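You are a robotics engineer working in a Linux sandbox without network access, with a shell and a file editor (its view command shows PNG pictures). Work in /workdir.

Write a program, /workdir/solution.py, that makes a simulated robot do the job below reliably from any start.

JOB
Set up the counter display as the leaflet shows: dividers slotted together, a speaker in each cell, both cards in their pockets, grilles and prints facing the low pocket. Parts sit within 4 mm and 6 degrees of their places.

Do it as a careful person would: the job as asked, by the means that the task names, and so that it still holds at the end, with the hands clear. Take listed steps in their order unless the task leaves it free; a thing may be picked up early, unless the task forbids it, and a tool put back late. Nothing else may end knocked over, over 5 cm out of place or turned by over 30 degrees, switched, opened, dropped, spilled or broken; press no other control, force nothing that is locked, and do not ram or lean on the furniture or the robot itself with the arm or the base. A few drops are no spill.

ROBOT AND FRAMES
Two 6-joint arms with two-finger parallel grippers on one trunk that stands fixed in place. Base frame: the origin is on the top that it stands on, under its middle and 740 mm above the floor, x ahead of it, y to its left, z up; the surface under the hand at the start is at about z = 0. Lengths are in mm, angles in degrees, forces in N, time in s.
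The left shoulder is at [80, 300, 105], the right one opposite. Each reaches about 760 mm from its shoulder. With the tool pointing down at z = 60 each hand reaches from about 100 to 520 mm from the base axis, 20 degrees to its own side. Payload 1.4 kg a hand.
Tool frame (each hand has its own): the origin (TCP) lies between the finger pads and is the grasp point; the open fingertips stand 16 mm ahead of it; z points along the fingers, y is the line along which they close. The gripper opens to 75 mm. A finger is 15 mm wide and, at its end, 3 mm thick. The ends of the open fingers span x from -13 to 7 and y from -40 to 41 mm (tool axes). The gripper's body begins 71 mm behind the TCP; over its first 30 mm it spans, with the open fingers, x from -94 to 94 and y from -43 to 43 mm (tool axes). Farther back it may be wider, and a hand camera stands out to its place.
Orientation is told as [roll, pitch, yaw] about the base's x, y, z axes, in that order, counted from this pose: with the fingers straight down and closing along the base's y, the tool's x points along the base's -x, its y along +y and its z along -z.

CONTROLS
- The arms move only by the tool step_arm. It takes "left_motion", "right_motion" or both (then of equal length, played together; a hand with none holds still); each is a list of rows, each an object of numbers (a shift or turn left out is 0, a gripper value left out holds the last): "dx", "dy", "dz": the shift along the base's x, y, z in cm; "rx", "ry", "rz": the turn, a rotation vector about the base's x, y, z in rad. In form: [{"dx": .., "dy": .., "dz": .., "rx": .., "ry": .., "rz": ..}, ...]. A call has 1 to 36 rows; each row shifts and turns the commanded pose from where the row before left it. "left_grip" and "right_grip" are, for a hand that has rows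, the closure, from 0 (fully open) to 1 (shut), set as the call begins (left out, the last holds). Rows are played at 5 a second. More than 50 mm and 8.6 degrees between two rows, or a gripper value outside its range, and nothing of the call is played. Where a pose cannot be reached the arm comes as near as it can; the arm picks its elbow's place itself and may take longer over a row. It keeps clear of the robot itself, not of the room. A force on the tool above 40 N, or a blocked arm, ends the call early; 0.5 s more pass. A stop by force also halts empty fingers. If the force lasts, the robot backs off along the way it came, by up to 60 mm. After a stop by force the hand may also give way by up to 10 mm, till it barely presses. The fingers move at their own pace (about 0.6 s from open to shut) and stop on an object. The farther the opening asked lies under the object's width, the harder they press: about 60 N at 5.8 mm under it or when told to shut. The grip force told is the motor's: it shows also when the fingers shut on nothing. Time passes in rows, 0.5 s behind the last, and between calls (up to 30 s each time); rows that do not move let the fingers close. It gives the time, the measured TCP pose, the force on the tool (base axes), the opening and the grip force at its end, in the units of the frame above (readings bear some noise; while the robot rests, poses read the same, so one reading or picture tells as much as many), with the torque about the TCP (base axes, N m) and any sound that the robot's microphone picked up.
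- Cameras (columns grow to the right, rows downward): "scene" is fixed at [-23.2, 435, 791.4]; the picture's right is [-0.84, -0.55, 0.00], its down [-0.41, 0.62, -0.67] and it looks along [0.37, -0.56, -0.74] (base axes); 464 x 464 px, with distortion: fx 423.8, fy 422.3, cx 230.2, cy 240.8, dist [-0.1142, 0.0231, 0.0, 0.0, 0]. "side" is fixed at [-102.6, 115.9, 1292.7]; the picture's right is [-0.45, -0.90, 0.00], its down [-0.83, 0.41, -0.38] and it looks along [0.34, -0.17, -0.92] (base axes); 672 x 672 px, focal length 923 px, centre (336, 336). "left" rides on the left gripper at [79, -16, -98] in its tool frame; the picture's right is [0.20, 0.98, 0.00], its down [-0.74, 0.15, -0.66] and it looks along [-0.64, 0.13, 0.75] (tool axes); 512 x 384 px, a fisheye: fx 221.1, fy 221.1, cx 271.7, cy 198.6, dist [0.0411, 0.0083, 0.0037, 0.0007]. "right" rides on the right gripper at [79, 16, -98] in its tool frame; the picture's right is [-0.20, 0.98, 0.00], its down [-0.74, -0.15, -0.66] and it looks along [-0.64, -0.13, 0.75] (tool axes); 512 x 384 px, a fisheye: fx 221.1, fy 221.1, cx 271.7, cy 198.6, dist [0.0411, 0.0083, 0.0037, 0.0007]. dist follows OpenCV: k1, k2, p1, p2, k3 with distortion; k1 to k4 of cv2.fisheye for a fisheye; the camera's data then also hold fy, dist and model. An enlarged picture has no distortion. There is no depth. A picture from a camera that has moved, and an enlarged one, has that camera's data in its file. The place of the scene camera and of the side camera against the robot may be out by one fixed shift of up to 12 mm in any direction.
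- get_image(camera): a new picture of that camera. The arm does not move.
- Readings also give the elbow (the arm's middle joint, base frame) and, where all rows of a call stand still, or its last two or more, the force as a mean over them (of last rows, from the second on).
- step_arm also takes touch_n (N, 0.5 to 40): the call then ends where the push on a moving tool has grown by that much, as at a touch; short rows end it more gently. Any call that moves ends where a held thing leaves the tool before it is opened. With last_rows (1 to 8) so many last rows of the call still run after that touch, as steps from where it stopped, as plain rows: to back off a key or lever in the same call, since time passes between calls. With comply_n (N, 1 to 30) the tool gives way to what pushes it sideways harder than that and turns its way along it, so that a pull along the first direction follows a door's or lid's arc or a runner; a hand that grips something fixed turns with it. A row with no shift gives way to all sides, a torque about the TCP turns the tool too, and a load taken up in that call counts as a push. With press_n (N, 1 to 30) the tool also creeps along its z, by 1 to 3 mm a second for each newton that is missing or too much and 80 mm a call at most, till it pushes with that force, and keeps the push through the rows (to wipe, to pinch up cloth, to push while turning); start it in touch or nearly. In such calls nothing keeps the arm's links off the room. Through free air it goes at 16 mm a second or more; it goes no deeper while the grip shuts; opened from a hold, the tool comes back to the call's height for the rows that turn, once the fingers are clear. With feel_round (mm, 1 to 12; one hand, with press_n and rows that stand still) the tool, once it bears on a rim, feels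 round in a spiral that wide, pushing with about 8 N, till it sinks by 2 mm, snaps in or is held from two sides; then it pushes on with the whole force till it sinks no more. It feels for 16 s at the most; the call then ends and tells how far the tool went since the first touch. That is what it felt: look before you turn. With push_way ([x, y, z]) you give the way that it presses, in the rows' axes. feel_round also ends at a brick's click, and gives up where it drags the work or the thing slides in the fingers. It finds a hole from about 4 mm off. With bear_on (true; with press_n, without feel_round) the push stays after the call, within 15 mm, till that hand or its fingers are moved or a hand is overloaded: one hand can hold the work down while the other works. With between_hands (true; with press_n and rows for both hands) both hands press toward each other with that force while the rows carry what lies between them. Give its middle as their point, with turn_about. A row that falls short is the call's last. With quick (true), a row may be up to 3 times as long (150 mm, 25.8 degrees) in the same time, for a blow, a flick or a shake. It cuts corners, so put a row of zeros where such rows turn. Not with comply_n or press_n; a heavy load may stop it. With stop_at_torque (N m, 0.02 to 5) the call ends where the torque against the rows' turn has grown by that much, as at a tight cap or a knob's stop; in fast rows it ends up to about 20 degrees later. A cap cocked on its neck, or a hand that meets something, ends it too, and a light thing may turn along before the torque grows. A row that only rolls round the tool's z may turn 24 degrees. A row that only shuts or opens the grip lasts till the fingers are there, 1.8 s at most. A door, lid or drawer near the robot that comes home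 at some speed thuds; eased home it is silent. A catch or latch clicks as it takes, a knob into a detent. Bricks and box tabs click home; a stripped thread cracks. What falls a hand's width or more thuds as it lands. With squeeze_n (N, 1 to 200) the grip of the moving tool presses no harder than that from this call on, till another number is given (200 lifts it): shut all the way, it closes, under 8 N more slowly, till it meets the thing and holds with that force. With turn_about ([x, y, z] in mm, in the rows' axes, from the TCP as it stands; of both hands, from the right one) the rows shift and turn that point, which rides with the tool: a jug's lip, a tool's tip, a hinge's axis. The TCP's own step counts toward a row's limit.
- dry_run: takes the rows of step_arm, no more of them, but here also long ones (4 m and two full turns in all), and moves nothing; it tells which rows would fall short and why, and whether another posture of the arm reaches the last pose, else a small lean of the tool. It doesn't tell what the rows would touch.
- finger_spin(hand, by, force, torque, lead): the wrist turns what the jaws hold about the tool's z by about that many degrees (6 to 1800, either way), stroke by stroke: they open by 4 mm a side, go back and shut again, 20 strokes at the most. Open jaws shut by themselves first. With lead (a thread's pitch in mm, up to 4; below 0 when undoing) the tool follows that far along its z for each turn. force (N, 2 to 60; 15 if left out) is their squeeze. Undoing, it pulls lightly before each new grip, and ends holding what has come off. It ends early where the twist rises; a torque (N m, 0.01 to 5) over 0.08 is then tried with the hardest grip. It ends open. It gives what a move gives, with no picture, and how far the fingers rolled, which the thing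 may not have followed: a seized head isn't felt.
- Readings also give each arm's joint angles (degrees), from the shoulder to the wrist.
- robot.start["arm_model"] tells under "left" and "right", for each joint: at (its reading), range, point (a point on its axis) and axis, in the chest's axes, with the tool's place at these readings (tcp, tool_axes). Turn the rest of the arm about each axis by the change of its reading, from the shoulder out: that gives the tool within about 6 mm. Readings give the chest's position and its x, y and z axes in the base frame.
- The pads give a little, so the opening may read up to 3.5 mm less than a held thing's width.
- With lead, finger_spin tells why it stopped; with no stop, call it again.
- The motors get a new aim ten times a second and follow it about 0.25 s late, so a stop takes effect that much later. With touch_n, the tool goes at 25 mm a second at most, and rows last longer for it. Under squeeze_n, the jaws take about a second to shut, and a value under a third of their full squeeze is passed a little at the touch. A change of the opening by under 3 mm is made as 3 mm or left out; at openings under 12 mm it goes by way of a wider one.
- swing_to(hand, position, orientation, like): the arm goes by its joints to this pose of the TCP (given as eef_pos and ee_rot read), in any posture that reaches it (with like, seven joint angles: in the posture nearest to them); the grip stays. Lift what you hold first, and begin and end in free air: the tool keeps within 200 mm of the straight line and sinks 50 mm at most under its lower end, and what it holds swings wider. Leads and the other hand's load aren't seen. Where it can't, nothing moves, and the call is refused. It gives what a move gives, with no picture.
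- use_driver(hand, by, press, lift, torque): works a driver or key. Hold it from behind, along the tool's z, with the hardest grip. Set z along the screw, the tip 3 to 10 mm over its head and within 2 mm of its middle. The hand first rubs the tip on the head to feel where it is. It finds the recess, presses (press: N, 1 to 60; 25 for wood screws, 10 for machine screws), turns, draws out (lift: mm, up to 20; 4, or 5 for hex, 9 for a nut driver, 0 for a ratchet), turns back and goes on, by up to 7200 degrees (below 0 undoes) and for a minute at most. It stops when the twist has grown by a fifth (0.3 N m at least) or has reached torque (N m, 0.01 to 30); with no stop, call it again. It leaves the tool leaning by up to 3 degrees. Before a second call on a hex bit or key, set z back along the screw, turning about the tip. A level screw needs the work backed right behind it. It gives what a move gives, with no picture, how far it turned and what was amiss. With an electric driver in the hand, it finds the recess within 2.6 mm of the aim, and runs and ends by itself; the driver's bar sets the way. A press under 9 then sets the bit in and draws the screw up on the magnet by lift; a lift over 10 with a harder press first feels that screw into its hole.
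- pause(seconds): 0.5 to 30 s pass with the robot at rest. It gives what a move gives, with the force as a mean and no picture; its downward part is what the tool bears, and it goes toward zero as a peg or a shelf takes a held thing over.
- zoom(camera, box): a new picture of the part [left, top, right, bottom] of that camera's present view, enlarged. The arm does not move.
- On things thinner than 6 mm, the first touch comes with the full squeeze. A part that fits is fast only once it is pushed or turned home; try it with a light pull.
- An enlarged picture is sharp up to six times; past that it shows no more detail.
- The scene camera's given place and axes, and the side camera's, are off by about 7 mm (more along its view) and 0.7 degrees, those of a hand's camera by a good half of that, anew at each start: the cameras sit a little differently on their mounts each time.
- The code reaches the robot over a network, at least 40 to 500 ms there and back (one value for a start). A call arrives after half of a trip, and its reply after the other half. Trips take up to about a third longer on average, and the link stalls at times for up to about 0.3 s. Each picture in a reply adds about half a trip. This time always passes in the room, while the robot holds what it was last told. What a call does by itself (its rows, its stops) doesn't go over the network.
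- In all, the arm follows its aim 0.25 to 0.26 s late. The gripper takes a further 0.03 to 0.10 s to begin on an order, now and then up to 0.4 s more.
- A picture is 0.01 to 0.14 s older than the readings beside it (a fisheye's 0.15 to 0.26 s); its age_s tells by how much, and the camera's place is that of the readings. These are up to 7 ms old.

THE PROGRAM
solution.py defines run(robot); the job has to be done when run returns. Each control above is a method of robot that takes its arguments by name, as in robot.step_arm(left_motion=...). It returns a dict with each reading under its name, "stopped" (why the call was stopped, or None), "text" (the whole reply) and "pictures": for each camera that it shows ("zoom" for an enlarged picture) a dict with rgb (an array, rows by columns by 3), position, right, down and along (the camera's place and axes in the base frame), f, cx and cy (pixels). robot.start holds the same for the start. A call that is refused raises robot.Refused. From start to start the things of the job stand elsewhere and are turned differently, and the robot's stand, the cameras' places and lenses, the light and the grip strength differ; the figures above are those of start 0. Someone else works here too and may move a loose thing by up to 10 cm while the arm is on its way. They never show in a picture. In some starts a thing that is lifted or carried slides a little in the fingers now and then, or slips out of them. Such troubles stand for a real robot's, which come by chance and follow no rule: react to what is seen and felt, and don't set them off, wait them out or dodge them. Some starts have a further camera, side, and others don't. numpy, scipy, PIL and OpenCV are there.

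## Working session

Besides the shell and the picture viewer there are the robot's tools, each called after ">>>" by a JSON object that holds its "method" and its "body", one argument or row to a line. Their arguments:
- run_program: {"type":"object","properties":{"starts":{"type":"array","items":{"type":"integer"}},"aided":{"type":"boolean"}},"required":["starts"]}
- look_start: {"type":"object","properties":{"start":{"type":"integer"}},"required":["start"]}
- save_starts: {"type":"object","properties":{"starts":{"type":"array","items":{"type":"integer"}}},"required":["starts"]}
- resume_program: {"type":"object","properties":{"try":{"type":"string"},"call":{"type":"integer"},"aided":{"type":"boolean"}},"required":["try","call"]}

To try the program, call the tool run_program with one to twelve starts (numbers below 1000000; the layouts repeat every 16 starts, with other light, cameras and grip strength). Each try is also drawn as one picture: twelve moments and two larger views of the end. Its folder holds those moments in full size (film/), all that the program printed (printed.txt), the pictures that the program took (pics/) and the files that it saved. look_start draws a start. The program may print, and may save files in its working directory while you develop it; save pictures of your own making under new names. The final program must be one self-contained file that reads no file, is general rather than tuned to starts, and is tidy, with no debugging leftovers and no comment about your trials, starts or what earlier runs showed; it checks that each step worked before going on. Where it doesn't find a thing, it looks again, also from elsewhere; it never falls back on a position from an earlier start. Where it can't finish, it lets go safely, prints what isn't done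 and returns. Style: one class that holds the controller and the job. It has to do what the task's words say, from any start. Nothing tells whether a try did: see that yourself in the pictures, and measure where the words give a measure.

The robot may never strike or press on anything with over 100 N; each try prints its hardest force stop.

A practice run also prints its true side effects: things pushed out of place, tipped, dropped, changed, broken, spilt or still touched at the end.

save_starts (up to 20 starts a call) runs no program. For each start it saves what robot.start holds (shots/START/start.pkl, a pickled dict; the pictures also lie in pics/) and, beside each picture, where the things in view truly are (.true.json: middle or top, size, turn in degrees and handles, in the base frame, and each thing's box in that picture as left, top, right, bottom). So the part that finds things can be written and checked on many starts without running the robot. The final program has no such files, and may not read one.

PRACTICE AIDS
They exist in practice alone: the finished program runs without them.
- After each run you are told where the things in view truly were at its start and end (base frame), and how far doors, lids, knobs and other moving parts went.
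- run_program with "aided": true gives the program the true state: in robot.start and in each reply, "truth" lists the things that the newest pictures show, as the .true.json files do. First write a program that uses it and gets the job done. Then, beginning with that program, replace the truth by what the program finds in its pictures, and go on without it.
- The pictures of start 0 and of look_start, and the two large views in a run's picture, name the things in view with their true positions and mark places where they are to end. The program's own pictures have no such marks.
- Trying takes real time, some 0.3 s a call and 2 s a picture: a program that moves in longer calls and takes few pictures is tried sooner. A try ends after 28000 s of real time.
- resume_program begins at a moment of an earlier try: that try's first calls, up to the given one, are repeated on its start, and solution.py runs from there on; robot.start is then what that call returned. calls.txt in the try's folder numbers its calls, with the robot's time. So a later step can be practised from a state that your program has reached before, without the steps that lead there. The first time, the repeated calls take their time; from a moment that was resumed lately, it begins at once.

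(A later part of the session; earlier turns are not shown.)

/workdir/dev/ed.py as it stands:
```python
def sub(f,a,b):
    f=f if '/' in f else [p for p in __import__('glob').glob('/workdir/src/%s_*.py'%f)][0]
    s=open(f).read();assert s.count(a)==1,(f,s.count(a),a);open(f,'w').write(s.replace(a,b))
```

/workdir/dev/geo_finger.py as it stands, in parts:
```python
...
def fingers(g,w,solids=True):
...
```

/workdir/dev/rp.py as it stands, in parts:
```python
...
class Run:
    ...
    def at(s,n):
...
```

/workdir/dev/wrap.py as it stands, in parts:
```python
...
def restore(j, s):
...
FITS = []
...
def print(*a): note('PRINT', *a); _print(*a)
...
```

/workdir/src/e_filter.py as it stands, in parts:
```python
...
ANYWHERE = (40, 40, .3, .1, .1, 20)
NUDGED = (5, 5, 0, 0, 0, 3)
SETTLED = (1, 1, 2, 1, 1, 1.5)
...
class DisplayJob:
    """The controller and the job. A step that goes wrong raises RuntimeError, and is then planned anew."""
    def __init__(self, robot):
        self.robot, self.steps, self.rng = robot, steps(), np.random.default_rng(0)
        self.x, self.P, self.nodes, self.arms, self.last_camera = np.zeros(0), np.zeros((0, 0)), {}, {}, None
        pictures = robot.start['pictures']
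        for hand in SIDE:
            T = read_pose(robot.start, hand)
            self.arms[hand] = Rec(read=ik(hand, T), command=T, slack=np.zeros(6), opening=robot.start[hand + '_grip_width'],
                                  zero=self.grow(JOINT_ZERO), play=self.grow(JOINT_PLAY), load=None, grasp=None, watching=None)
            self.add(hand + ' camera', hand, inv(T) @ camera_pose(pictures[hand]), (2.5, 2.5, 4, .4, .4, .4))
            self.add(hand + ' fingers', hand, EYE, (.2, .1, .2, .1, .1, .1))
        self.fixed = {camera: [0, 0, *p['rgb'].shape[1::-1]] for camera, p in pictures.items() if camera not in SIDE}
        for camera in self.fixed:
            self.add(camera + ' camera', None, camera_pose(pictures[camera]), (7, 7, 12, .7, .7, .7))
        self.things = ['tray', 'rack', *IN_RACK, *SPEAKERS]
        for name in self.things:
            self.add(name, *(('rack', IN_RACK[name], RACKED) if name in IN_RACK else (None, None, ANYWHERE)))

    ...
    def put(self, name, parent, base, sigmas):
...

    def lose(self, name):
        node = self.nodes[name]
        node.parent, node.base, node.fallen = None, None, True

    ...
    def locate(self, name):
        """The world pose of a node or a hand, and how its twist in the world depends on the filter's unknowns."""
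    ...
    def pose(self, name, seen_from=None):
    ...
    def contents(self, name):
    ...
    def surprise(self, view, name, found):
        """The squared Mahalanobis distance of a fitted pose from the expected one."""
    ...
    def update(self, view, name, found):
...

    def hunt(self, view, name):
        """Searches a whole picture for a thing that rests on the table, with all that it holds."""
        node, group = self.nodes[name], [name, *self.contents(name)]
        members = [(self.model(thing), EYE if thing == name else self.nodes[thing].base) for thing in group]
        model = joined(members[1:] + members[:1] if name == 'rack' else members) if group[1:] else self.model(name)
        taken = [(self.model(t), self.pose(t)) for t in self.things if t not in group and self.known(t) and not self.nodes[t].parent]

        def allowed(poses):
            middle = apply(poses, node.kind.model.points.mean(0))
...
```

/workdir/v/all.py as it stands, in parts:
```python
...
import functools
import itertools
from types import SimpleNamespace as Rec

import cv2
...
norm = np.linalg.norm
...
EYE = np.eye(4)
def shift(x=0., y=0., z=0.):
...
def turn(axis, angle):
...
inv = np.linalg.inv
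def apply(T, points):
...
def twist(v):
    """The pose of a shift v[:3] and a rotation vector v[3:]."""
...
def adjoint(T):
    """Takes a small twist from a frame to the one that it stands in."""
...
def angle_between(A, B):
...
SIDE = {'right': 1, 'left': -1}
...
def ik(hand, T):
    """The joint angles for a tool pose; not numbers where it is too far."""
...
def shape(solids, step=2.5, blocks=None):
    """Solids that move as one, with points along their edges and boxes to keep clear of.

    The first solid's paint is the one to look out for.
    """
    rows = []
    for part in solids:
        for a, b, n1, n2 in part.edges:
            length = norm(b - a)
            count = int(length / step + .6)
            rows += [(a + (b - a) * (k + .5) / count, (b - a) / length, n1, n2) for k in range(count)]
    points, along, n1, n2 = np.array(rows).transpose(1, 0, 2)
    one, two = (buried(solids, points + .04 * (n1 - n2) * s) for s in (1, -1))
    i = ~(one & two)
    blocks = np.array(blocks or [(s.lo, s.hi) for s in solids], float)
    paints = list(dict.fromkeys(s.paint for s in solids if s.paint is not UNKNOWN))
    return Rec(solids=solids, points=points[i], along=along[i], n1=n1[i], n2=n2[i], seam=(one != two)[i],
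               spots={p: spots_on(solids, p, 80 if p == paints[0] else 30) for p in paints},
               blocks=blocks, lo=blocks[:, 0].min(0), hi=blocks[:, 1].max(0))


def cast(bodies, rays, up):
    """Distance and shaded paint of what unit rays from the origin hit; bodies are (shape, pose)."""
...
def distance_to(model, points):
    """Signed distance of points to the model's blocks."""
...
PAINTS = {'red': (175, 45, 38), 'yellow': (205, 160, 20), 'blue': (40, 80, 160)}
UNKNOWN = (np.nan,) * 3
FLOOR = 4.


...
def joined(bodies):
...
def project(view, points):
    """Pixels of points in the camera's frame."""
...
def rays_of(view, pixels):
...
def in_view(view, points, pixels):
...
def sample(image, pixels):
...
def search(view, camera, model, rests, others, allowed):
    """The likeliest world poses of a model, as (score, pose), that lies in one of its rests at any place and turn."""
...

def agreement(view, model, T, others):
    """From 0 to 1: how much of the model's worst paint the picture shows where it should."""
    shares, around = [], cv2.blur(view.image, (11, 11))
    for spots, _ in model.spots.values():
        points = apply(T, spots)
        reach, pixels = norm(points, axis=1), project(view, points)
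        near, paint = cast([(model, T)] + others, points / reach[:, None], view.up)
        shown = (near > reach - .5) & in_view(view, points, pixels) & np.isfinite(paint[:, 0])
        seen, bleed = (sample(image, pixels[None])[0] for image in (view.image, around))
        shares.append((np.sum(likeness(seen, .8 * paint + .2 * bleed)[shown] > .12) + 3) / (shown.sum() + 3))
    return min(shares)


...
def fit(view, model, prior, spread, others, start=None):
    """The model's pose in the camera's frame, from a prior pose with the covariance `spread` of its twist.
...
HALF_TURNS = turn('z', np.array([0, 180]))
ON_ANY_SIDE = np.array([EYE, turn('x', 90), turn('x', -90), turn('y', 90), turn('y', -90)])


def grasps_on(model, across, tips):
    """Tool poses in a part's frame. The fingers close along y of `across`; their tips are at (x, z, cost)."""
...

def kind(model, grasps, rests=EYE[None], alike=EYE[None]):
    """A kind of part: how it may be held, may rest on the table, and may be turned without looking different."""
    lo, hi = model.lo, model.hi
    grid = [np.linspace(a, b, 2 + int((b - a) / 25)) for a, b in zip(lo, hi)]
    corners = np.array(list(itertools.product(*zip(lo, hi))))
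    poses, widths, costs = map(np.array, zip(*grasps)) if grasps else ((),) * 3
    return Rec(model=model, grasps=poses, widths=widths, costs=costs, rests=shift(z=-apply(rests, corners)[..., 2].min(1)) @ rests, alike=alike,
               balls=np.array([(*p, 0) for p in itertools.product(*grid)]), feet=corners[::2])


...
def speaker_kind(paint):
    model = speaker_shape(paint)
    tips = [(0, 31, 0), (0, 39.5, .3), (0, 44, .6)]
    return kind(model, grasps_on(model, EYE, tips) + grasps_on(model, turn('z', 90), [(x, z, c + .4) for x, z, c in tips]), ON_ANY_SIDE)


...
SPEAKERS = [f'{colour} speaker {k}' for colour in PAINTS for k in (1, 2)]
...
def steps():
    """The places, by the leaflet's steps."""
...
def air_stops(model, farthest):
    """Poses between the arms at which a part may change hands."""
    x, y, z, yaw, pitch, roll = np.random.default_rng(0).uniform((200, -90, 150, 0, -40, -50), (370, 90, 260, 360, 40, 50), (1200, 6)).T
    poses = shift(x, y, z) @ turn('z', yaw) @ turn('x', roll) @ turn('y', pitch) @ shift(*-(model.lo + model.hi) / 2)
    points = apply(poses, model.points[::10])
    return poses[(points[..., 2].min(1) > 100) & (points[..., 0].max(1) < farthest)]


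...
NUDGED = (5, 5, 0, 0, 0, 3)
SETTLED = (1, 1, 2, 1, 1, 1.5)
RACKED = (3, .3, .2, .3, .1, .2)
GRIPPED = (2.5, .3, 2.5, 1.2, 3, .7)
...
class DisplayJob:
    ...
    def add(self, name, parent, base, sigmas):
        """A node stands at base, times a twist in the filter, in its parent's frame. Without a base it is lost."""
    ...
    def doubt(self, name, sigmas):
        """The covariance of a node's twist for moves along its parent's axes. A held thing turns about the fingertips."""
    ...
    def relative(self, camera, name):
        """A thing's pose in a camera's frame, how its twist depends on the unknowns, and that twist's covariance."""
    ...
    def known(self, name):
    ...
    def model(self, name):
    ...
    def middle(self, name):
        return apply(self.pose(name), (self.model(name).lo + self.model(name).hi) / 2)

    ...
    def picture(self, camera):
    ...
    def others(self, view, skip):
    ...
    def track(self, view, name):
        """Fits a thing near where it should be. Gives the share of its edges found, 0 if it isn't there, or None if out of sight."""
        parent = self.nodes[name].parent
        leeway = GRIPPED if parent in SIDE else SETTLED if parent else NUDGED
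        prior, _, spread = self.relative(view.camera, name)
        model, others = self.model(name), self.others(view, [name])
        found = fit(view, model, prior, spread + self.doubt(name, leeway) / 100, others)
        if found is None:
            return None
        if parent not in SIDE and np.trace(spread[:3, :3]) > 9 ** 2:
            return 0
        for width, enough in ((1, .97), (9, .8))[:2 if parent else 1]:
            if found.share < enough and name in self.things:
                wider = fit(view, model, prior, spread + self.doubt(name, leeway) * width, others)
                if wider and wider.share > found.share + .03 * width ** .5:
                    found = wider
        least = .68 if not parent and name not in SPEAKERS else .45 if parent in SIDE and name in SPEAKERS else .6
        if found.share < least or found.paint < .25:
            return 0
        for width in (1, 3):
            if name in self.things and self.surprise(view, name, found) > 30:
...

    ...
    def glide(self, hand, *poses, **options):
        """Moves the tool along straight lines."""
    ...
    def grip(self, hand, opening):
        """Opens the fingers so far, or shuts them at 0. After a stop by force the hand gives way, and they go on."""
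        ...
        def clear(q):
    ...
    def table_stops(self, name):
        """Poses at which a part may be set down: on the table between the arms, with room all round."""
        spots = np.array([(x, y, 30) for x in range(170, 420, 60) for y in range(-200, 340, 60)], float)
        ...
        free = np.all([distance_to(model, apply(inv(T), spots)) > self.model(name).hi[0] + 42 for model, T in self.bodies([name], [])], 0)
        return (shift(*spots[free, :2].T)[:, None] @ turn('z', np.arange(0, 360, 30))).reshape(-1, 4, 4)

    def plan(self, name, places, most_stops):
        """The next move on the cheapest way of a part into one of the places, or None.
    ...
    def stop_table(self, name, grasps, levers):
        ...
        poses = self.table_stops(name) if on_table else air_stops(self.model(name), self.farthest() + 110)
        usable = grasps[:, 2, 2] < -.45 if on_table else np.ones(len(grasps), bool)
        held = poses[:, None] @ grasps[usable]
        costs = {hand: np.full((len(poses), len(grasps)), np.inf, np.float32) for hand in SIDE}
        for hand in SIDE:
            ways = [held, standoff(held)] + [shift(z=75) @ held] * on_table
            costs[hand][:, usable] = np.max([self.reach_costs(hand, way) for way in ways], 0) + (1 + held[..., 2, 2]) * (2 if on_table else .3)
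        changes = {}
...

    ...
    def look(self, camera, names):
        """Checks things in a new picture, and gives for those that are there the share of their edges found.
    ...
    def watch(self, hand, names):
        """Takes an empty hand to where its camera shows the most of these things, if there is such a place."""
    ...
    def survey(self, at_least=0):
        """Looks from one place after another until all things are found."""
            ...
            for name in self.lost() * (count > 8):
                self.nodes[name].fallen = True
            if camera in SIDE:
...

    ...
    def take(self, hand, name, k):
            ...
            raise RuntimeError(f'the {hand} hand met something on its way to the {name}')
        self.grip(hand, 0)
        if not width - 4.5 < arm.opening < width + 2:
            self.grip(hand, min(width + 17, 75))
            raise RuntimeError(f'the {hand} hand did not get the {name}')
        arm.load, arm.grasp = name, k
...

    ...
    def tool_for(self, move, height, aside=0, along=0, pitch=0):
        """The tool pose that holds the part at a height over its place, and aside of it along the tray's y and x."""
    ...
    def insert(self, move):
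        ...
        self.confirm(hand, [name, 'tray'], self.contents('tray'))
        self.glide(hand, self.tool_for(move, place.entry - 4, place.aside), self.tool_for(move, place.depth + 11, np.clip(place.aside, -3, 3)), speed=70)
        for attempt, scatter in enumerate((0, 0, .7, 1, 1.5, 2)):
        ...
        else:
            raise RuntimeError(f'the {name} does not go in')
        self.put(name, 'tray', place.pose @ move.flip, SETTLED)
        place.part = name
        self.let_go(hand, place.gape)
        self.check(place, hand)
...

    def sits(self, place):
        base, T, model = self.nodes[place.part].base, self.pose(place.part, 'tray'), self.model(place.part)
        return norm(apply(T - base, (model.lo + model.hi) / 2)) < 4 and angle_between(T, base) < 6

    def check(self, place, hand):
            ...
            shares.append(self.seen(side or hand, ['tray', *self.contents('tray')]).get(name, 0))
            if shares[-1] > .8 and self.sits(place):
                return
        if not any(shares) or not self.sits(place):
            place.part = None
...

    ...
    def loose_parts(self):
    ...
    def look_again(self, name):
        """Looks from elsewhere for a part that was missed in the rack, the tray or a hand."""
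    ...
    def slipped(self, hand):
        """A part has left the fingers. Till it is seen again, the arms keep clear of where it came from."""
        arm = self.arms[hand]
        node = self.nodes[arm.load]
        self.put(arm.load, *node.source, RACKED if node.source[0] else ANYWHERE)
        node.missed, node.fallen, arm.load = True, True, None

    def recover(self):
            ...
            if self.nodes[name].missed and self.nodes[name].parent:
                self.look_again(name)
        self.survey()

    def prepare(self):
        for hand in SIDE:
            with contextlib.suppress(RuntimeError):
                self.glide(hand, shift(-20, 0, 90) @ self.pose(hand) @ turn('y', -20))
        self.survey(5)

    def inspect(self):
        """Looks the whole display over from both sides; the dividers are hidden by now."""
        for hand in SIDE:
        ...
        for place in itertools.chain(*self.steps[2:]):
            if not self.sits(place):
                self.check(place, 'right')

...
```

View /workdir/v/a.png

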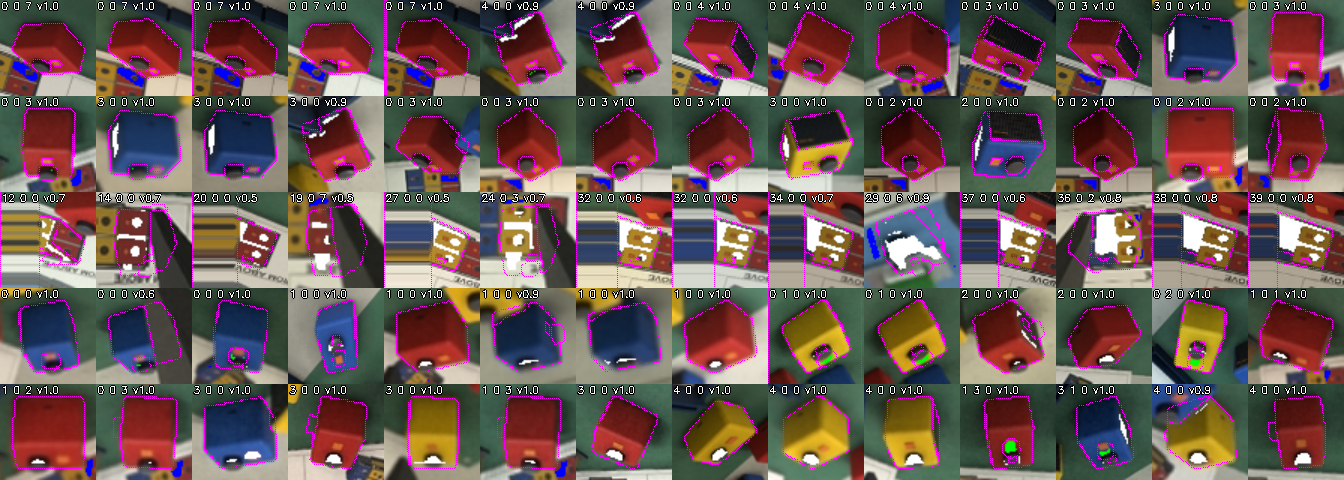

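```bash
cd /workdir && python3 - <<'E'
exec(open('dev/ed.py').read())
sub('c','''def agreement(view, model, T, others):
    """From 0 to 1: how much of the model's worst paint the picture shows where it should."""
    shares,''','''def tinted(colours, paint):
    """Whether colours have the hue of a bright paint, in any shade."""
    a, b = (np.log(np.add(c, 12.)) - np.log(np.add(c, 12.)).mean(-1, keepdims=True) for c in (colours, paint))
    return a @ b > np.maximum(.4 * b @ b, .88 * norm(a, axis=-1) * norm(b))


def blemish(view, model, T, others, size=56):
    """The share of a brightly painted model's picture that has its paint where it shouldn't, or lacks it."""
    pixels = project(view, apply(T, model.points))
    pixels = np.stack(np.meshgrid(*np.linspace(pixels.min(0), pixels.max(0), size).T), -1).reshape(-1, 2)
    rays, paint = rays_of(view, pixels), model.solids[0].paint
    near, colours = cast([(model, T)], rays, view.up)
    shown = (near < cast(others, rays, view.up)[0]) & in_view(view, rays, pixels)
    wrong = shown & (tinted(colours, paint) != tinted(sample(view.image, pixels[None])[0], paint))
    return cv2.erode(np.uint8(wrong).reshape(size, size), np.ones((3, 3))).sum() / max(shown.sum(), 1)


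def agreement(view, model, T, others):
    """Up to 1: how well the picture shows the model's paints where it should."""
    if model.solids[0].paint in PAINTS.values():
        return 1 - 12 * blemish(view, model, T, others)
    shares,''')
E
cat > dev/ds4.py <<'E'
exec(open('/workdir/dev/ds2.py').read().split("if __name__")[0])
def meas(d,k):
    paint=PAINTS[d['name'].split()[0]];shown=(d['lab']>0)&~d['front']&d['ok'];d['vis']=shown.sum()/(d['lab']>0).sum()
    w=shown&(tinted(np.float32(d['col']),paint)!=tinted(np.float32(d['img']),paint));return cv2.erode(np.uint8(w),np.ones((k,k))).sum()/shown.sum()
E=[d for d in D if d['count']>80 and d['share']>.72]
for k in (1,2,3,4):
    for d in E: d['e']=meas(d,k)
    G={c:np.array([d['e'] for d in E if d['cls']==c and (d['vis']>.6 or c!='turned')]) for c in ('pos','turned','false')}
    print(k,'pos',np.percentile(G['pos'],(50,90,97,99,100))*100,'turned',np.percentile(G['turned'],(3,10,25,50))*100,'false',np.sort(G['false'])[:6]*100)
E
python3 dev/ds4.py
cat > dev/ds5.py <<'E'
# blemish of all tracked speakers in logged looks
import sys;A=sys.argv[1:];sys.argv=sys.argv[:1]
exec(open('/workdir/dev/rp.py').read())
out={}
for d in sorted(d for a in A for d in glob.glob('/workdir/runs/%s*'%a)):
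    R=Run(d.split('/')[-1]);j=R.j
    for n in sorted(R.snap)[8::3]:
        cam,names=R.at(n);v=None
        for nm in names:
            if nm in SPEAKERS and j.known(nm):
                v=v or j.picture(cam);pr,_,sp=j.relative(v.camera,nm);oth=j.others(v,[nm]);f=fit(v,j.model(nm),pr,sp+j.doubt(nm,GRIPPED)/10,oth)
                if f and f.share>.7: out.setdefault({'left':'hand','right':'hand'}.get(j.nodes[nm].parent,j.nodes[nm].parent),[]).append(((1-f.paint)/12*100,d[-7:],n,nm,f.count))
for k,a in out.items(): print(k,len(a),np.percentile([x[0] for x in a],(50,90,97,99)),[('%.0f'%x[0],*x[1:]) for x in sorted(a)[-5:]])
E
export OMP_NUM_THREADS=1; (python3 dev/ds5.py 027 > /tmp/a.txt 2>&1 & python3 dev/ds5.py 022 > /tmp/b.txt 2>&1; wait); cat /tmp/a.txt /tmp/b.txt
```

```text
1 pos [ 5.41 10.25 14.02 16.62 19.84] turned [ 6.94  8.89 13.14 23.72] false [35.03 35.69 40.86 41.23 42.14 43.06]
2 pos [ 0.68  2.38  4.35  7.14 10.28] turned [ 2.32  4.53  7.34 15.94] false [19.77 20.54 21.83 25.   28.98 30.12]
3 pos [0.   0.68 1.26 2.77 4.55] turned [ 1.01  2.74  4.29 10.12] false [ 8.32  8.53 11.76 12.74 17.99 19.92]
4 pos [0.   0.12 0.32 0.78 1.66] turned [0.27 1.44 2.45 6.33] false [ 2.77  3.63  4.19  5.36  9.48 13.14]
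None 53 [0.   1.16 2.   5.07] [('1', 'start34', 224, 'red speaker 1', 213), ('2', 'start39', 270, 'blue speaker 2', 51), ('2', 'start44', 120, 'red speaker 1', 127), ('2', 'start39', 124, 'red speaker 1', 152), ('8', 'start39', 270, 'yellow speaker 2', 65)]
hand 120 [0.   1.11 1.72 2.46] [('2', 'start44', 135, 'red speaker 1', 120), ('2', 'start44', 128, 'red speaker 1', 127), ('2', 'start44', 241, 'blue speaker 2', 82), ('2', 'start41', 181, 'blue speaker 1', 149), ('5', 'start41', 188, 'blue speaker 1', 131)]
tray 209 [ 0.06  2.68  4.88 13.01] [('6', 'start41', 307, 'yellow speaker 1', 73), ('9', 'start44', 300, 'yellow speaker 2', 59), ('13', 'start44', 359, 'blue speaker 2', 75), ('15', 'start44', 207, 'blue speaker 1', 81), ('18', 'start44', 340, 'blue speaker 2', 78)]
hand 151 [0.   1.13 2.01 2.53] [('2', '_start8', 209, 'yellow speaker 2', 178), ('2', 'start16', 226, 'red speaker 1', 164), ('2', 'start16', 248, 'yellow speaker 1', 124), ('3', 'start16', 173, 'red speaker 2', 124), ('3', 'start16', 254, 'yellow speaker 1', 70)]
tray 316 [0.   2.16 4.57 7.7 ] [('8', '_start9', 549, 'yellow speaker 1', 105), ('8', '_start9', 549, 'yellow speaker 2', 112), ('9', '_start9', 515, 'yellow speaker 2', 54), ('10', '_start8', 536, 'yellow speaker 1', 43), ('14', '_start9', 549, 'red speaker 2', 49)]
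None 47 [0.   0.98 1.26 1.72] [('1', 'start11', 278, 'blue speaker 2', 112), ('1', 'start15', 95, 'red speaker 2', 212), ('1', 'start14', 148, 'red speaker 1', 210), ('1', 'start13', 205, 'red speaker 1', 213), ('2', 'start14', 215, 'red speaker 2', 117)]
```

```bash
cd /workdir && python3 - <<'E'
exec(open('dev/ed.py').read())
sub('c','size=56','size=48');sub('c','np.ones((3, 3))).sum() / max','np.ones((2, 2))).sum() / max');sub('c','1 - 12 * blemish','1 - 4 * blemish')
sub('d',"""ON_ANY_SIDE = np.array([EYE, turn('x', 90), turn('x', -90), turn('y', 90), turn('y', -90)])
""","""ON_ANY_SIDE = np.array([EYE, turn('x', 90), turn('x', -90), turn('y', 90), turn('y', -90)])
LEANING = np.array([side @ turn(axis, angle) for side in ON_ANY_SIDE for axis in 'xyz' for angle in (-45, -22, 22, 45)])
CUBE_TURNS = twist(np.pad(Rotation.create_group('O').as_rotvec(degrees=True), ((0, 0), (3, 0))))
""")
sub('e',"NUDGED = (","TOPPLED = (40, 40, 30, 20, 20, 20)\nNUDGED = (")
sub('e',"(7, 7, 12, .7, .7, .7)","(20, 20, 20, 2, 2, 2)")
s=open('src/e_filter.py').read();i=s.index('    def hunt(')
s=s[:i]+'''    def guesses(self, view, name, model, others, rests):
        """The likeliest poses of a thing in a picture, at spots that are not taken, with their scores."""
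        taken = [(self.model(t), self.pose(t)) for t in self.things if t != name and self.known(t) and not self.nodes[t].parent]

        def allowed(poses):
            middle = apply(poses, self.model(name).points.mean(0))
            free = [distance_to(other, apply(inv(T), middle)) > 15 for other, T in taken if not self.nodes[name].fallen]
            return np.all([middle[:, 0] > 0, middle[:, 0] < 750, np.abs(middle[:, 1]) < 560, *free], 0)

        return [(score, T) for score, T in search(view, self.pose(view.camera), model, rests, others, allowed) if score > .25]

    def hunt(self, view, name):
        """Searches a whole picture for a thing that rests on the table, with all that it holds.

        A fallen speaker may lie any way up. It is nearly a cube, so all the turns of a cube are tried on it.
        """
        node, group = self.nodes[name], [name, *self.contents(name)]
        members = [(self.model(thing), EYE if thing == name else self.nodes[thing].base) for thing in group]
        model = joined(members[1:] + members[:1] if name == 'rack' else members) if group[1:] else self.model(name)
        (camera, by_camera), others = self.locate(view.camera), self.others(view, group)
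        sigmas = TOPPLED if node.fallen else ANYWHERE

        def refine(T):
            H, A = adjoint(inv(T)) @ by_camera, adjoint(inv(T) @ shift(*T[:3, 3]))
            spread, found = H @ self.P @ H.T + A @ np.diag(sigmas) ** 2 @ A.T, None
            for _ in range(3):
                found = fit(view, model, inv(camera) @ T, spread, others, found and found.pose)
                if not found or not .35 < found.share < .87:
                    break
            return found

        ways = [EYE[None]] + [resting(model, ON_ANY_SIDE), resting(model, LEANING)] * node.fallen
        fits = [(found.share + (found.paint + score) / 3, T, found) for rests in ways
                for score, T in self.guesses(view, name, model, others, rests)[:3] if (found := refine(T))]
        if node.fallen and fits:
            turns = camera @ max(fits, key=itemgetter(0))[2].pose @ shift(z=BODY_MIDDLE) @ CUBE_TURNS @ shift(z=-BODY_MIDDLE)
            fits = [(found.share + found.paint, camera @ found.pose, found) for T in turns if (found := refine(T))]
        fits = [(merit, T, found) for merit, T, found in fits if found.share > .78 and found.paint > .4 and found.count > 80]
        if not fits:
            return 0
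        _, T, found = max(fits, key=itemgetter(0))
        if node.parent or not self.known(name) or self.surprise(view, name, found) > 30:
            self.put(name, None, T, sigmas)
        self.update(view, name, found)
        return found.share
'''
open('src/e_filter.py','w').write(s)
sub('a',"import itertools\n","import itertools\nfrom operator import itemgetter\n")
sub('b',"FLOOR = 4.\n","FLOOR, BODY_MIDDLE = 4., 29.5\n")
sub('d','''def kind(model, grasps, rests=EYE[None], alike=EYE[None]):
    """A kind of part: how it may be held, may rest on the table, and may be turned without looking different."""''','''def resting(model, turns):
    """Poses with these turns at which the model's middle is over the origin, and its lowest point on the table."""
    poses = turns @ shift(*-(model.lo + model.hi) / 2)
    return shift(z=-apply(poses, corners_of(model))[..., 2].min(1)) @ poses


def corners_of(model):
    return np.array(list(itertools.product(*zip(model.lo, model.hi))))


def kind(model, grasps, alike=EYE[None]):
    """A kind of part: how it may be held, and how it may be turned without looking different."""''')
sub('d','''    corners = np.array(list(itertools.product(*zip(lo, hi))))
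''','')
sub('d',"rests=shift(z=-apply(rests, corners)[..., 2].min(1)) @ rests, alike=alike,","alike=alike,")
sub('d',"feet=corners[::2])","feet=corners_of(model)[::2])")
sub('d',"for x, z, c in tips]), ON_ANY_SIDE)","for x, z, c in tips]))")
sub('e',"node.parent, node.base, node.fallen = None, None, True","node.parent, node.base, node.fallen = None, None, name in SPEAKERS")
sub('h',"self.nodes[name].fallen = True","self.nodes[name].fallen = name in SPEAKERS")
sub('h',"node.missed, node.fallen, arm.load = True, True, None","node.missed, node.fallen, arm.load = True, arm.load in SPEAKERS, None")
E
grep -n "rests" src/*.py | cut -c1-140
cat > dev/t13.py <<'E'
import sys;A=sys.argv[1:];sys.argv=sys.argv[:1]
exec(open('/workdir/dev/rp.py').read())
R=Run(A[0]);j=R.j;name=A[1]
for n in sorted(R.snap):
    if int(A[2])<=n<=int(A[3]):
        cam,_=R.at(n);j.line=[];t=time.time();v=j.picture(cam);j.lose(name);FITS.clear();r=DisplayJob.hunt(j,v,name)
        if r: f=sorted((f for f in FITS[-24:] if f),key=lambda f:-f.share-f.paint)[:2];print(n,cam[:3],j.middle(name).round(0),j.pose(name)[2,:3].round(1),*('%.2f/%.2f'%(f.share,f.paint) for f in f),'%.0fs'%(time.time()-t))
        else: print(n,cam[:3],'-',end='; ')
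E
export OMP_NUM_THREADS=1; (python3 dev/t13.py 026_start1 "red speaker 1" 40 100 > /tmp/a.txt 2>&1 &  python3 dev/t13.py 026_start12 "yellow speaker 2" 63 125 > /tmp/b.txt 2>&1; wait); cat /tmp/a.txt /tmp/b.txt | sed -E 's/ +/ /g; s/\. / /g'
```

```text
src/c_vision.py:63:def search(view, camera, model, rests, others, allowed):
src/c_vision.py:64:    """The likeliest world poses of a model, as (score, pose), that lies in one of its rests at any place and turn."""
src/c_vision.py:73:    poses = turn('z', rng.uniform(0, 360, len(i))) @ rests[rng.integers(len(rests), size=len(i))]
src/e_filter.py:218:    def guesses(self, view, name, model, others, rests):
src/e_filter.py:227:        return [(score, T) for score, T in search(view, self.pose(view.camera), model, rests, others, allowed) if score 
src/e_filter.py:230:        """Searches a whole picture for a thing that rests on the table, with all that it holds.
src/e_filter.py:250:        fits = [(found.share + (found.paint + score) / 3, T, found) for rests in ways
src/e_filter.py:251:                for score, T in self.guesses(view, name, model, others, rests)[:3] if (found := refine(T))]
40 rig [ 424 -258 47.] [0.1 0.4 0.9] 0.81/0.57 0.97/0.35 4s
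42 rig [ 432 -261 40.] [0.1 0.4 0.9] 0.70/0.73 0.83/0.58 5s
44 rig [ 433 -259 39.] [0.1 0.4 0.9] 0.73/0.86 0.89/0.59 5s
46 lef [ 436 -267 44.] [0.1 0.4 0.9] 0.94/0.45 0.69/0.68 4s
48 lef [ 430 -268 33.] [-0.9 0.4 0.1] 0.77/0.90 0.77/0.90 6s
50 lef [ 801 -124 36.] [0 0.1 1 ] 0.84/0.63 0.84/0.61 4s
53 rig -; 56 lef [ 439 -267 49.] [0.1 0.4 0.9] 0.81/0.77 0.81/0.76 5s
57 sce [ 506 -332 -49.] [-0.4 -0.4 0.8] 0.81/1.00 0.90/0.89 5s
58 sid [ 419 -249 73.] [0.1 0.3 1 ] 0.82/0.70 0.98/0.52 5s
61 rig -; 63 rig [ 428 -261 44.] [0.1 0.4 0.9] 0.88/0.69 0.74/0.72 6s
65 rig [ 430 -260 41.] [0.1 0.4 0.9] 0.59/0.89 0.56/0.82 5s
68 lef [ 439 -266 32.] [-0.1 0.4 -0.9] 0.86/0.78 0.65/0.84 4s
70 lef -; 72 lef -; 75 rig -; 78 lef -; 79 sce [ 567 -464 -156.] [0.6 0.7 0.4] 0.96/1.00 0.88/0.96 4s
80 sid [ 414 -252 68.] [0.1 0.3 0.9] 0.83/0.74 0.82/0.69 5s
83 rig [ 437 -261 36.] [0.1 0.4 0.9] 0.88/0.41 0.80/0.42 6s
85 rig [ 432 -262 40.] [0.1 0.4 0.9] 0.66/0.85 0.82/-0.07 5s
87 rig [ 586 -276 -82.] [ 0 0.1 -1 ] 0.87/1.00 0.86/1.00 6s
90 lef -; 92 lef -; 94 lef -; 97 rig -; 100 lef [ 443 -279 38.] [-0.9 0.5 0.1] 0.93/0.78 0.99/0.26 4s
63 rig [388 -31 42.] [-0.7 -0.7 -0 ] 0.49/0.75 0.46/0.63 5s
65 rig [385 -33 38.] [-0.7 -0.7 -0 ] 0.69/0.79 0.69/0.79 5s
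67 rig [ 459 -149 -2.] [-0.7 -0.7 0.3] 0.74/0.48 0.89/-0.44 5s
69 lef [167 127 36.] [-0 -0 1.] 0.97/1.00 0.93/1.00 4s
71 lef [380 -31 35.] [-0.7 -0.7 -0 ] 0.77/0.87 0.76/0.87 5s
73 lef -; 76 rig [384 -32 45.] [-0.7 -0.7 -0 ] 0.75/0.51 0.66/0.57 5s
79 lef -; 80 sce [400 -54 17.] [-0.7 -0.7 0 ] 0.98/0.93 0.82/0.74 4s
81 sid [394 -38 17.] [-0.7 -0.7 0 ] 0.79/0.83 0.79/0.83 6s
84 rig [384 -33 42.] [-0.7 -0.7 -0 ] 0.60/0.86 0.60/0.86 6s
86 rig [384 -32 38.] [-0.7 -0.8 0 ] 0.71/-0.03 0.67/-0.03 6s
88 rig -; 91 lef [383 -32 42.] [-0.7 -0.7 -0 ] 0.67/0.96 0.66/0.96 5s
93 lef [379 -36 32.] [-0.7 -0.7 0 ] 0.98/0.96 0.76/0.66 5s
95 lef -; 98 rig -; 101 lef -; 102 sce [ 451 -135 -119.] [-0.3 -0.9 0.3] 0.67/0.67 0.78/0.42 4s
103 sid [389 -30 30.] [-0.7 -0.7 0 ] 0.77/0.83 0.76/0.83 6s
106 rig -; 108 rig [384 -33 38.] [-0.7 -0.7 -0 ] 0.70/0.91 0.57/0.92 6s
110 rig -; 113 lef [160 133 17.] [-0 -0 -1.] 1.00/1.00 1.00/1.00 4s
115 lef [376 -33 35.] [-0.7 -0.7 -0 ] 0.68/0.90 0.68/0.91 5s
117 lef -; 120 rig [395 -16 43.] [ 0.8 -0.6 0.1] 0.58/0.46 0.52/0.51 5s
123 lef -; 124 sce [375 -14 56.] [ 0.4 -0.9 0.1] 0.83/0.65 0.79/0.45 4s
125 sid [388 -30 31.] [-0.7 -0.7 0 ] 0.79/0.83 0.78/0.82 6s
```

```bash
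cd /workdir && python3 - <<'E'
exec(open('dev/ed.py').read())
s=open('src/e_filter.py').read();i=s.index('    def guesses(');k=s.index('    def hunt(')
s=s[:i]+'''    def possible(self, name, poses):
        """Whether a thing could rest at these poses: on or just over the table, and not inside another thing."""
        middle = apply(poses, self.model(name).points.mean(0))
        rivals = [t for t in self.things if self.known(t) and name not in (t, self.nodes[t].parent) and (t in SPEAKERS or not self.nodes[t].parent)]
        free = [distance_to(self.model(t), apply(inv(self.pose(t)), middle)) > 15 for t in rivals]
        return np.all([*(middle > (0, -560, 5)).T, *(middle < (750, 560, 125)).T, *free], 0)

'''+s[k:]
open('src/e_filter.py','w').write(s)
sub('e','''        ways = [EYE[None]] + [resting(model, ON_ANY_SIDE), resting(model, LEANING)] * node.fallen
        fits = [(found.share + (found.paint + score) / 3, T, found) for rests in ways
                for score, T in self.guesses(view, name, model, others, rests)[:3] if (found := refine(T))]
''','''        ways = [EYE[None]] + [resting(model, ON_ANY_SIDE), resting(model, LEANING), shift(z=45) @ resting(model, LEANING)] * node.fallen
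        guesses = [guess for rests in ways for guess in search(view, camera, model, rests, others, functools.partial(self.possible, name))[:3]]
        fits = [(found.share + (found.paint + score) / 3, T, found) for score, T in guesses if score > .25 and (found := refine(T))]
''')
sub('e','''                    break
            return found
''','''                    break
            return found if found and self.possible(name, camera @ found.pose) else None
''')
s=open('dev/t13.py').read().replace("f=sorted((f for f in FITS[-24:] if f),key=lambda f:-f.share-f.paint)[:2];","f=[j.lastf];").replace("R=Run(A[0]);j=R.j;","R=Run(A[0]);j=R.j;_u=j.update;j.update=lambda v,n,f:(setattr(j,'lastf',f),_u(v,n,f));").replace(",'%.0fs'%(time.time()-t))",",j.lastf.count,end='; ')")
open('dev/t13.py','w').write(s)
E
export OMP_NUM_THREADS=1; ( (python3 dev/t13.py 026_start1 "red speaker 1" 40 100; echo; python3 dev/t13.py 027_start34 "blue speaker 1" 286 300; echo; python3 dev/t13.py 027_start39 "blue speaker 2" 240 320) > /tmp/a.txt 2>&1 &  python3 dev/t13.py 026_start12 "yellow speaker 2" 63 125 > /tmp/b.txt 2>&1; wait); cat /tmp/a.txt <(echo) /tmp/b.txt | sed -E 's/ +/ /g; s/\. / /g; s/[0-9]+ [a-z]+ -;/-/g'
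```

```text
40 rig [ 424 -258 47.] [0.1 0.4 0.9] 0.93/1.00 125; 42 rig [ 432 -261 40.] [0.1 0.4 0.9] 0.87/0.89 211; 44 rig [ 433 -259 39.] [0.1 0.4 0.9] 0.95/0.92 163; 46 lef [ 436 -267 44.] [0.1 0.4 0.9] 0.94/0.82 159; 48 lef [ 430 -268 33.] [-0.9 0.4 0.1] 0.85/0.80 157; - - 56 lef [ 438 -267 50.] [0.1 0.4 0.9] 0.89/0.85 219; 57 sce [ 443 -263 36.] [ 0.9 0.1 -0.4] 0.91/0.85 124; 58 sid [ 419 -249 73.] [0.1 0.3 1 ] 0.83/0.89 126; - 63 rig [ 428 -261 44.] [0.1 0.4 0.9] 0.89/0.92 166; 65 rig [ 430 -260 41.] [0.1 0.4 0.9] 0.88/0.92 166; 68 lef [ 439 -266 32.] [-0.1 0.4 -0.9] 0.90/0.94 113; - - - - 79 sce [ 445 -275 25.] [0.1 0.4 0.9] 0.94/0.89 142; 80 sid [ 432 -262 41.] [0.1 0.4 0.9] 0.97/0.91 104; 83 rig [ 437 -261 36.] [0.1 0.4 0.9] 0.89/0.91 187; 85 rig [ 432 -262 40.] [0.1 0.4 0.9] 0.94/0.93 193; 87 rig [ 437 -254 30.] [ 0.9 0.4 -0.2] 0.78/0.63 153; - - - - 100 lef [ 443 -279 37.] [-0.9 0.5 0.1] 0.95/0.87 167; 
287 rig [ 421 -102 32.] [0 0 1.] 0.95/1.00 149; 289 rig [ 415 -103 33.] [0 0 1.] 0.98/1.00 169; 291 rig [ 417 -103 33.] [-0 0 1.] 0.93/1.00 168; 295 rig [ 417 -103 106.] [0 0 1.] 0.90/1.00 141; 299 rig [ 361 -144 32.] [0 0 1.] 1.00/1.00 180; 
- - - - - 253 lef [346 387 25.] [-0 -1 -0.] 0.98/0.81 122; - - - - - - - - - - - - - - - - - - - - - - - - - - - - 
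63 rig [388 -31 42.] [-0.7 -0.7 -0 ] 0.99/0.98 122; 65 rig [385 -33 38.] [-0.7 -0.7 -0 ] 0.91/1.00 122; - 69 lef [394 -39 45.] [-0.7 -0.7 0.1] 0.92/0.97 95; 71 lef [380 -31 35.] [-0.7 -0.7 -0 ] 0.98/0.94 91; - 76 rig [384 -32 45.] [-0.7 -0.7 -0 ] 0.89/0.98 170; - 80 sce [380 -29 62.] [ 0 -0.9 -0.5] 0.92/0.78 101; 81 sid [394 -38 17.] [-0.7 -0.7 0 ] 0.93/0.98 102; 84 rig [384 -33 42.] [-0.7 -0.7 -0 ] 0.98/1.00 127; 86 rig [384 -32 38.] [-0.7 -0.8 0 ] 0.95/1.00 171; - 91 lef [383 -32 42.] [-0.7 -0.7 -0 ] 0.99/0.95 111; 93 lef [379 -36 32.] [-0.7 -0.7 0 ] 0.98/0.96 117; - - - - 103 sid [389 -30 30.] [-0.7 -0.7 0 ] 0.94/0.98 102; - 108 rig [384 -33 38.] [-0.7 -0.7 -0 ] 0.95/1.00 149; - 113 lef [388 -34 32.] [-0.7 -0.7 -0 ] 0.96/0.84 119; 115 lef [376 -33 35.] [-0.7 -0.7 -0 ] 0.99/0.92 128; - 120 rig [396 -16 41.] [ 0.8 -0.6 0.1] 0.89/0.92 110; 123 lef [ 398 -126 61.] [ 0.5 -0.2 0.9] 0.92/0.51 102; 124 sce [390 -40 28.] [-0.7 -0.7 0 ] 0.99/0.94 120; 125 sid [388 -30 31.] [-0.7 -0.7 0 ] 0.94/0.98 102; 
```

```bash
cd /workdir && python3 - <<'E'
exec(open('dev/ed.py').read())
# hunt: the present estimate counts
sub('e','''            fits = [(found.share + found.paint, camera @ found.pose, found) for T in turns if (found := refine(T))]
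''','''            favoured = .1 * (angle_between(turns, self.pose(name)) < 25) if self.known(name) else np.zeros(len(turns))
            fits = [(found.share + found.paint + bonus, camera @ found.pose, found) for T, bonus in zip(turns, favoured) if (found := refine(T))]
''')
sub('e',"        if found.share < least or found.paint < .25:\n","        if found.share < least or found.paint < (.85 if self.nodes[name].fallen and not parent else .25):\n")
# stops
sub('g','''        return (shift(*spots[free, :2].T)[:, None] @ turn('z', np.arange(0, 360, 30))).reshape(-1, 4, 4)
''','''        rests = resting(self.model(name), ON_ANY_SIDE[:None if name in SPEAKERS and self.pose(name)[2, 2] < .7 else 1])
        return (shift(*spots[free, :2].T)[:, None, None] @ turn('z', np.arange(0, 360, 30))[:, None] @ rests).reshape(-1, 4, 4)
''')
sub('g','''"""Poses at which a part may be set down: on the table between the arms, with room all round."""''','''"""Poses at which a part may be set down: on the table, with room all round. A lying speaker may stay lying."""''')
sub('g','''        usable = grasps[:, 2, 2] < -.45 if on_table else np.ones(len(grasps), bool)
        held = poses[:, None] @ grasps[usable]
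''','''        held = poses[:, None] @ grasps
        usable = held[..., 2, 2] < (-.45 if on_table else 2)
        held = held[usable]
''')
sub('g',"costs[hand][:, usable] =","costs[hand][usable] =")
# slips
sub('h','''        node = self.nodes[arm.load]
        self.put(arm.load, *node.source, RACKED if node.source[0] else ANYWHERE)
''','''        node = self.nodes[arm.load]
        self.grip(hand, node.kind.widths[arm.grasp] + 4)
        self.put(arm.load, *node.source, SETTLED if node.source[0] else ANYWHERE)
''')
sub('h','''"""A part has left the fingers. Till it is seen again, the arms keep clear of where it came from."""''','''"""A part has left the grip; the fingers may have shut on its knob. It is looked for first at its source."""''')
sub('h','''                self.grip(hand, 0)
                if arm.opening < self.nodes[arm.load].kind.widths[arm.grasp] / 3:
''','''                self.grip(hand, 0)
                width = self.nodes[arm.load].kind.widths[arm.grasp]
                if arm.opening < max(width / 3, width - 7):
''')
sub('h','''                self.look_again(name)
        self.survey()
''','''                self.look_again(name)
        self.survey()
        for name, hand in itertools.product(self.loose_parts(), SIDE):
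            if not self.nodes[name].parent and self.pose(name)[2, 2] < .99 and not self.arms[hand].load:
                self.watch(hand, [name])
                self.look(hand, [name])
        for place in itertools.chain(*self.steps):
            for name in self.loose_parts():
                if not place.part and self.nodes[name].parent not in SIDE and self.sits(name, place):
                    self.assign(name, place)
''')
sub('h','''    def sits(self, place):
        base, T, model = self.nodes[place.part].base, self.pose(place.part, 'tray'), self.model(place.part)
        return norm(apply(T - base, (model.lo + model.hi) / 2)) < 4 and angle_between(T, base) < 6
''','''    def seat_in(self, name, place):
        """The pose in the tray that a part has in a place; a divider may go in either way round."""
        return min(place.pose @ self.nodes[name].kind.alike, key=lambda T: angle_between(T, self.pose(name, 'tray')))

    def sits(self, name, place):
        seat = self.pose('tray') @ self.seat_in(name, place)
        return (name.startswith(place.kind) and angle_between(self.pose(name), seat) < 6
                and norm(self.middle(name) - apply(seat, self.model(name).middle)) < 4)

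    def assign(self, name, place):
        self.put(name, 'tray', self.seat_in(name, place), SETTLED)
        place.part = name
''')
sub('h','''        self.put(name, 'tray', place.pose @ move.flip, SETTLED)
        place.part = name
''','''        self.assign(name, place)
''')
sub('h','''        self.glide(hand, self.tool_for(move, place.entry - 4''','''        self.nodes[name].source = 'tray', place.pose @ move.flip
        self.glide(hand, self.tool_for(move, place.entry - 4''')
sub('h',"if shares[-1] > .8 and self.sits(place):","if shares[-1] > .8 and self.sits(name, place):")
sub('h',"if not any(shares) or not self.sits(place):","if not any(shares) or not self.sits(name, place):")
sub('h',"            if not self.sits(place):\n","            if not self.sits(place.part, place):\n")
sub('b','''               blocks=blocks, lo=blocks[:, 0].min(0), hi=blocks[:, 1].max(0))''','''               blocks=blocks, lo=lo, hi=hi, middle=(lo + hi) / 2)''')
sub('b','''    paints = list(dict''','''    lo, hi = blocks[:, 0].min(0), blocks[:, 1].max(0)
    paints = list(dict''')
sub('e',"(self.model(name).lo + self.model(name).hi) / 2)","self.model(name).middle)")
sub('d',"turns @ shift(*-(model.lo + model.hi) / 2)","turns @ shift(*-model.middle)")
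sub('d',"turn('y', pitch) @ shift(*-(model.lo + model.hi) / 2)","turn('y', pitch) @ shift(*-model.middle)")
sub('e',"apply(poses, self.model(name).points.mean(0))","apply(poses, self.model(name).middle)")
E
cat > dev/t18.py <<'E'
# plan for lying speakers at random spots
import sys;A=sys.argv[1:];sys.argv=sys.argv[:1]
exec(open('/workdir/dev/rp.py').read())
R=Run('027_start39');j=R.j;rng=np.random.default_rng(int(A[0]));name='blue speaker 2'
for k in range(int(A[1])):
    restore(j,R.stages[319]);t=time.time();K=j.nodes[name].kind
    if k: j.put(name,None,shift(rng.uniform(200,480),rng.uniform(40,330))@turn('z',rng.uniform(0,360))@resting(K.model,ON_ANY_SIDE)[rng.integers(1,5)],NUDGED)
    o='%s up %s top %s '%(j.middle(name)[:2].round(),j.pose(name)[2,:3].round(),j.pose(name)[:2,2].round(1));todo=[p for p in j.steps[3] if not p.part]
    for _ in range(7):
        m=j.plan(name,todo,2)
        if not m: o+='FAIL';break
        if j.nodes[name].parent not in SIDE:
            G=K.grasps[m.grasp];o+=' %.0f:%s t%d'%(m.cost,m.hand[0],np.degrees(np.arccos(-G[2,2])));j.put(name,m.hand,inv(G),GRIPPED);j.arms[m.hand].grasp=m.grasp
            j.arms[m.hand].read=ik(m.hand,shift(z=75)@Tn@G if _ else shift(z=75)@T0@G)-j.x[j.arms[m.hand].zero] if 0 else j.arms[m.hand].read
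            j.arms[m.hand].read=ik(m.hand,shift(z=75)@last@G)-j.x[j.arms[m.hand].zero] if 'last' in dir() else j.arms[m.hand].read
        elif m.stop: j.put(name,None,m.stop.pose,NUDGED);o+=' >%s'%('up' if m.stop.pose[2,2]>.9 else 'lie')
        else: o+=' in';break
    print(o,'%.0fs'%(time.time()-t),flush=True)
E
python3 - <<'E'
s=open('/workdir/dev/t18.py').read().split('\n')
s=[l for l in s if 'j.arms[m.hand].read=' not in l]
s='\n'.join(s).replace("G=K.grasps[m.grasp];","G=K.grasps[m.grasp];j.arms[m.hand].read=ik(m.hand,shift(z=75)@j.pose(name)@G)-j.x[j.arms[m.hand].zero];")
open('/workdir/dev/t18.py','w').write(s)
E
export OMP_NUM_THREADS=1; (python3 dev/t18.py 0 9 > /tmp/a.txt 2>&1 & python3 dev/t18.py 1 9 > /tmp/b.txt 2>&1; wait); cat /tmp/a.txt /tmp/b.txt | sed -E 's/ +/ /g; s/\. / /g'
```

```text
[349 388.] up [-0 -1 0.] top [1 0.3] 8:l t90 >lie 6:r t40 in 2s
[378 118.] up [0 1 0.] top [ 0.3 -1 ] 11:r t50 >up 1:r t19 in 2s
[428 305.] up [0 1 0.] top [-0.6 0.8] 7:l t50 in 0s
[404 198.] up [ 0 -1 0.] top [0.4 0.9] 8:l t90 >lie 7:r t40 in 2s
[201 289.] up [1 0 0.] top [-1 -0.2] FAIL 1s
[404 91.] up [0 1 0.] top [-0.8 -0.7] 7:l t50 in 0s
[284 163.] up [-1 0 0.] top [1 0.2] 12:l t90 >lie 7:l t50 >up 1:r t10 in 4s
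[235 234.] up [ 0 -1 0.] top [ 0.8 -0.6] 8:l t90 >lie 6:r t40 in 2s
[307 329.] up [-1 0 0.] top [ 1 -0.1] 12:l t90 >lie 7:l t50 >up 1:r t10 in 4s
[349 388.] up [-0 -1 0.] top [1 0.3] 8:l t90 >lie 6:r t40 in 2s
[343 316.] up [1 0 0.] top [-0.6 -0.8] 7:l t50 >up 1:r t10 in 2s
[287 163.] up [1 0 0.] top [-0.5 0.9] 9:l t59 >up 1:r t10 in 2s
[315 199.] up [1 0 0.] top [-1 -0.2] 9:l t59 >up 1:r t10 in 2s
[351 136.] up [1 0 0.] top [-0.2 1 ] 7:l t40 >up 1:r t10 in 2s
[285 172.] up [ 0 -1 0.] top [-0.7 0.7] 8:l t90 >lie 7:r t40 in 2s
[257 116.] up [ 0 -1 0.] top [1 0.] 8:l t90 >lie 6:r t40 in 2s
[279 181.] up [-1 0 0.] top [ 1 -0.1] 12:l t90 >lie 7:l t50 >up 1:r t10 in 4s
[403 197.] up [1 0 0.] top [ 0.2 -1 ] 13:r t40 >up 1:r t10 in 2s
```

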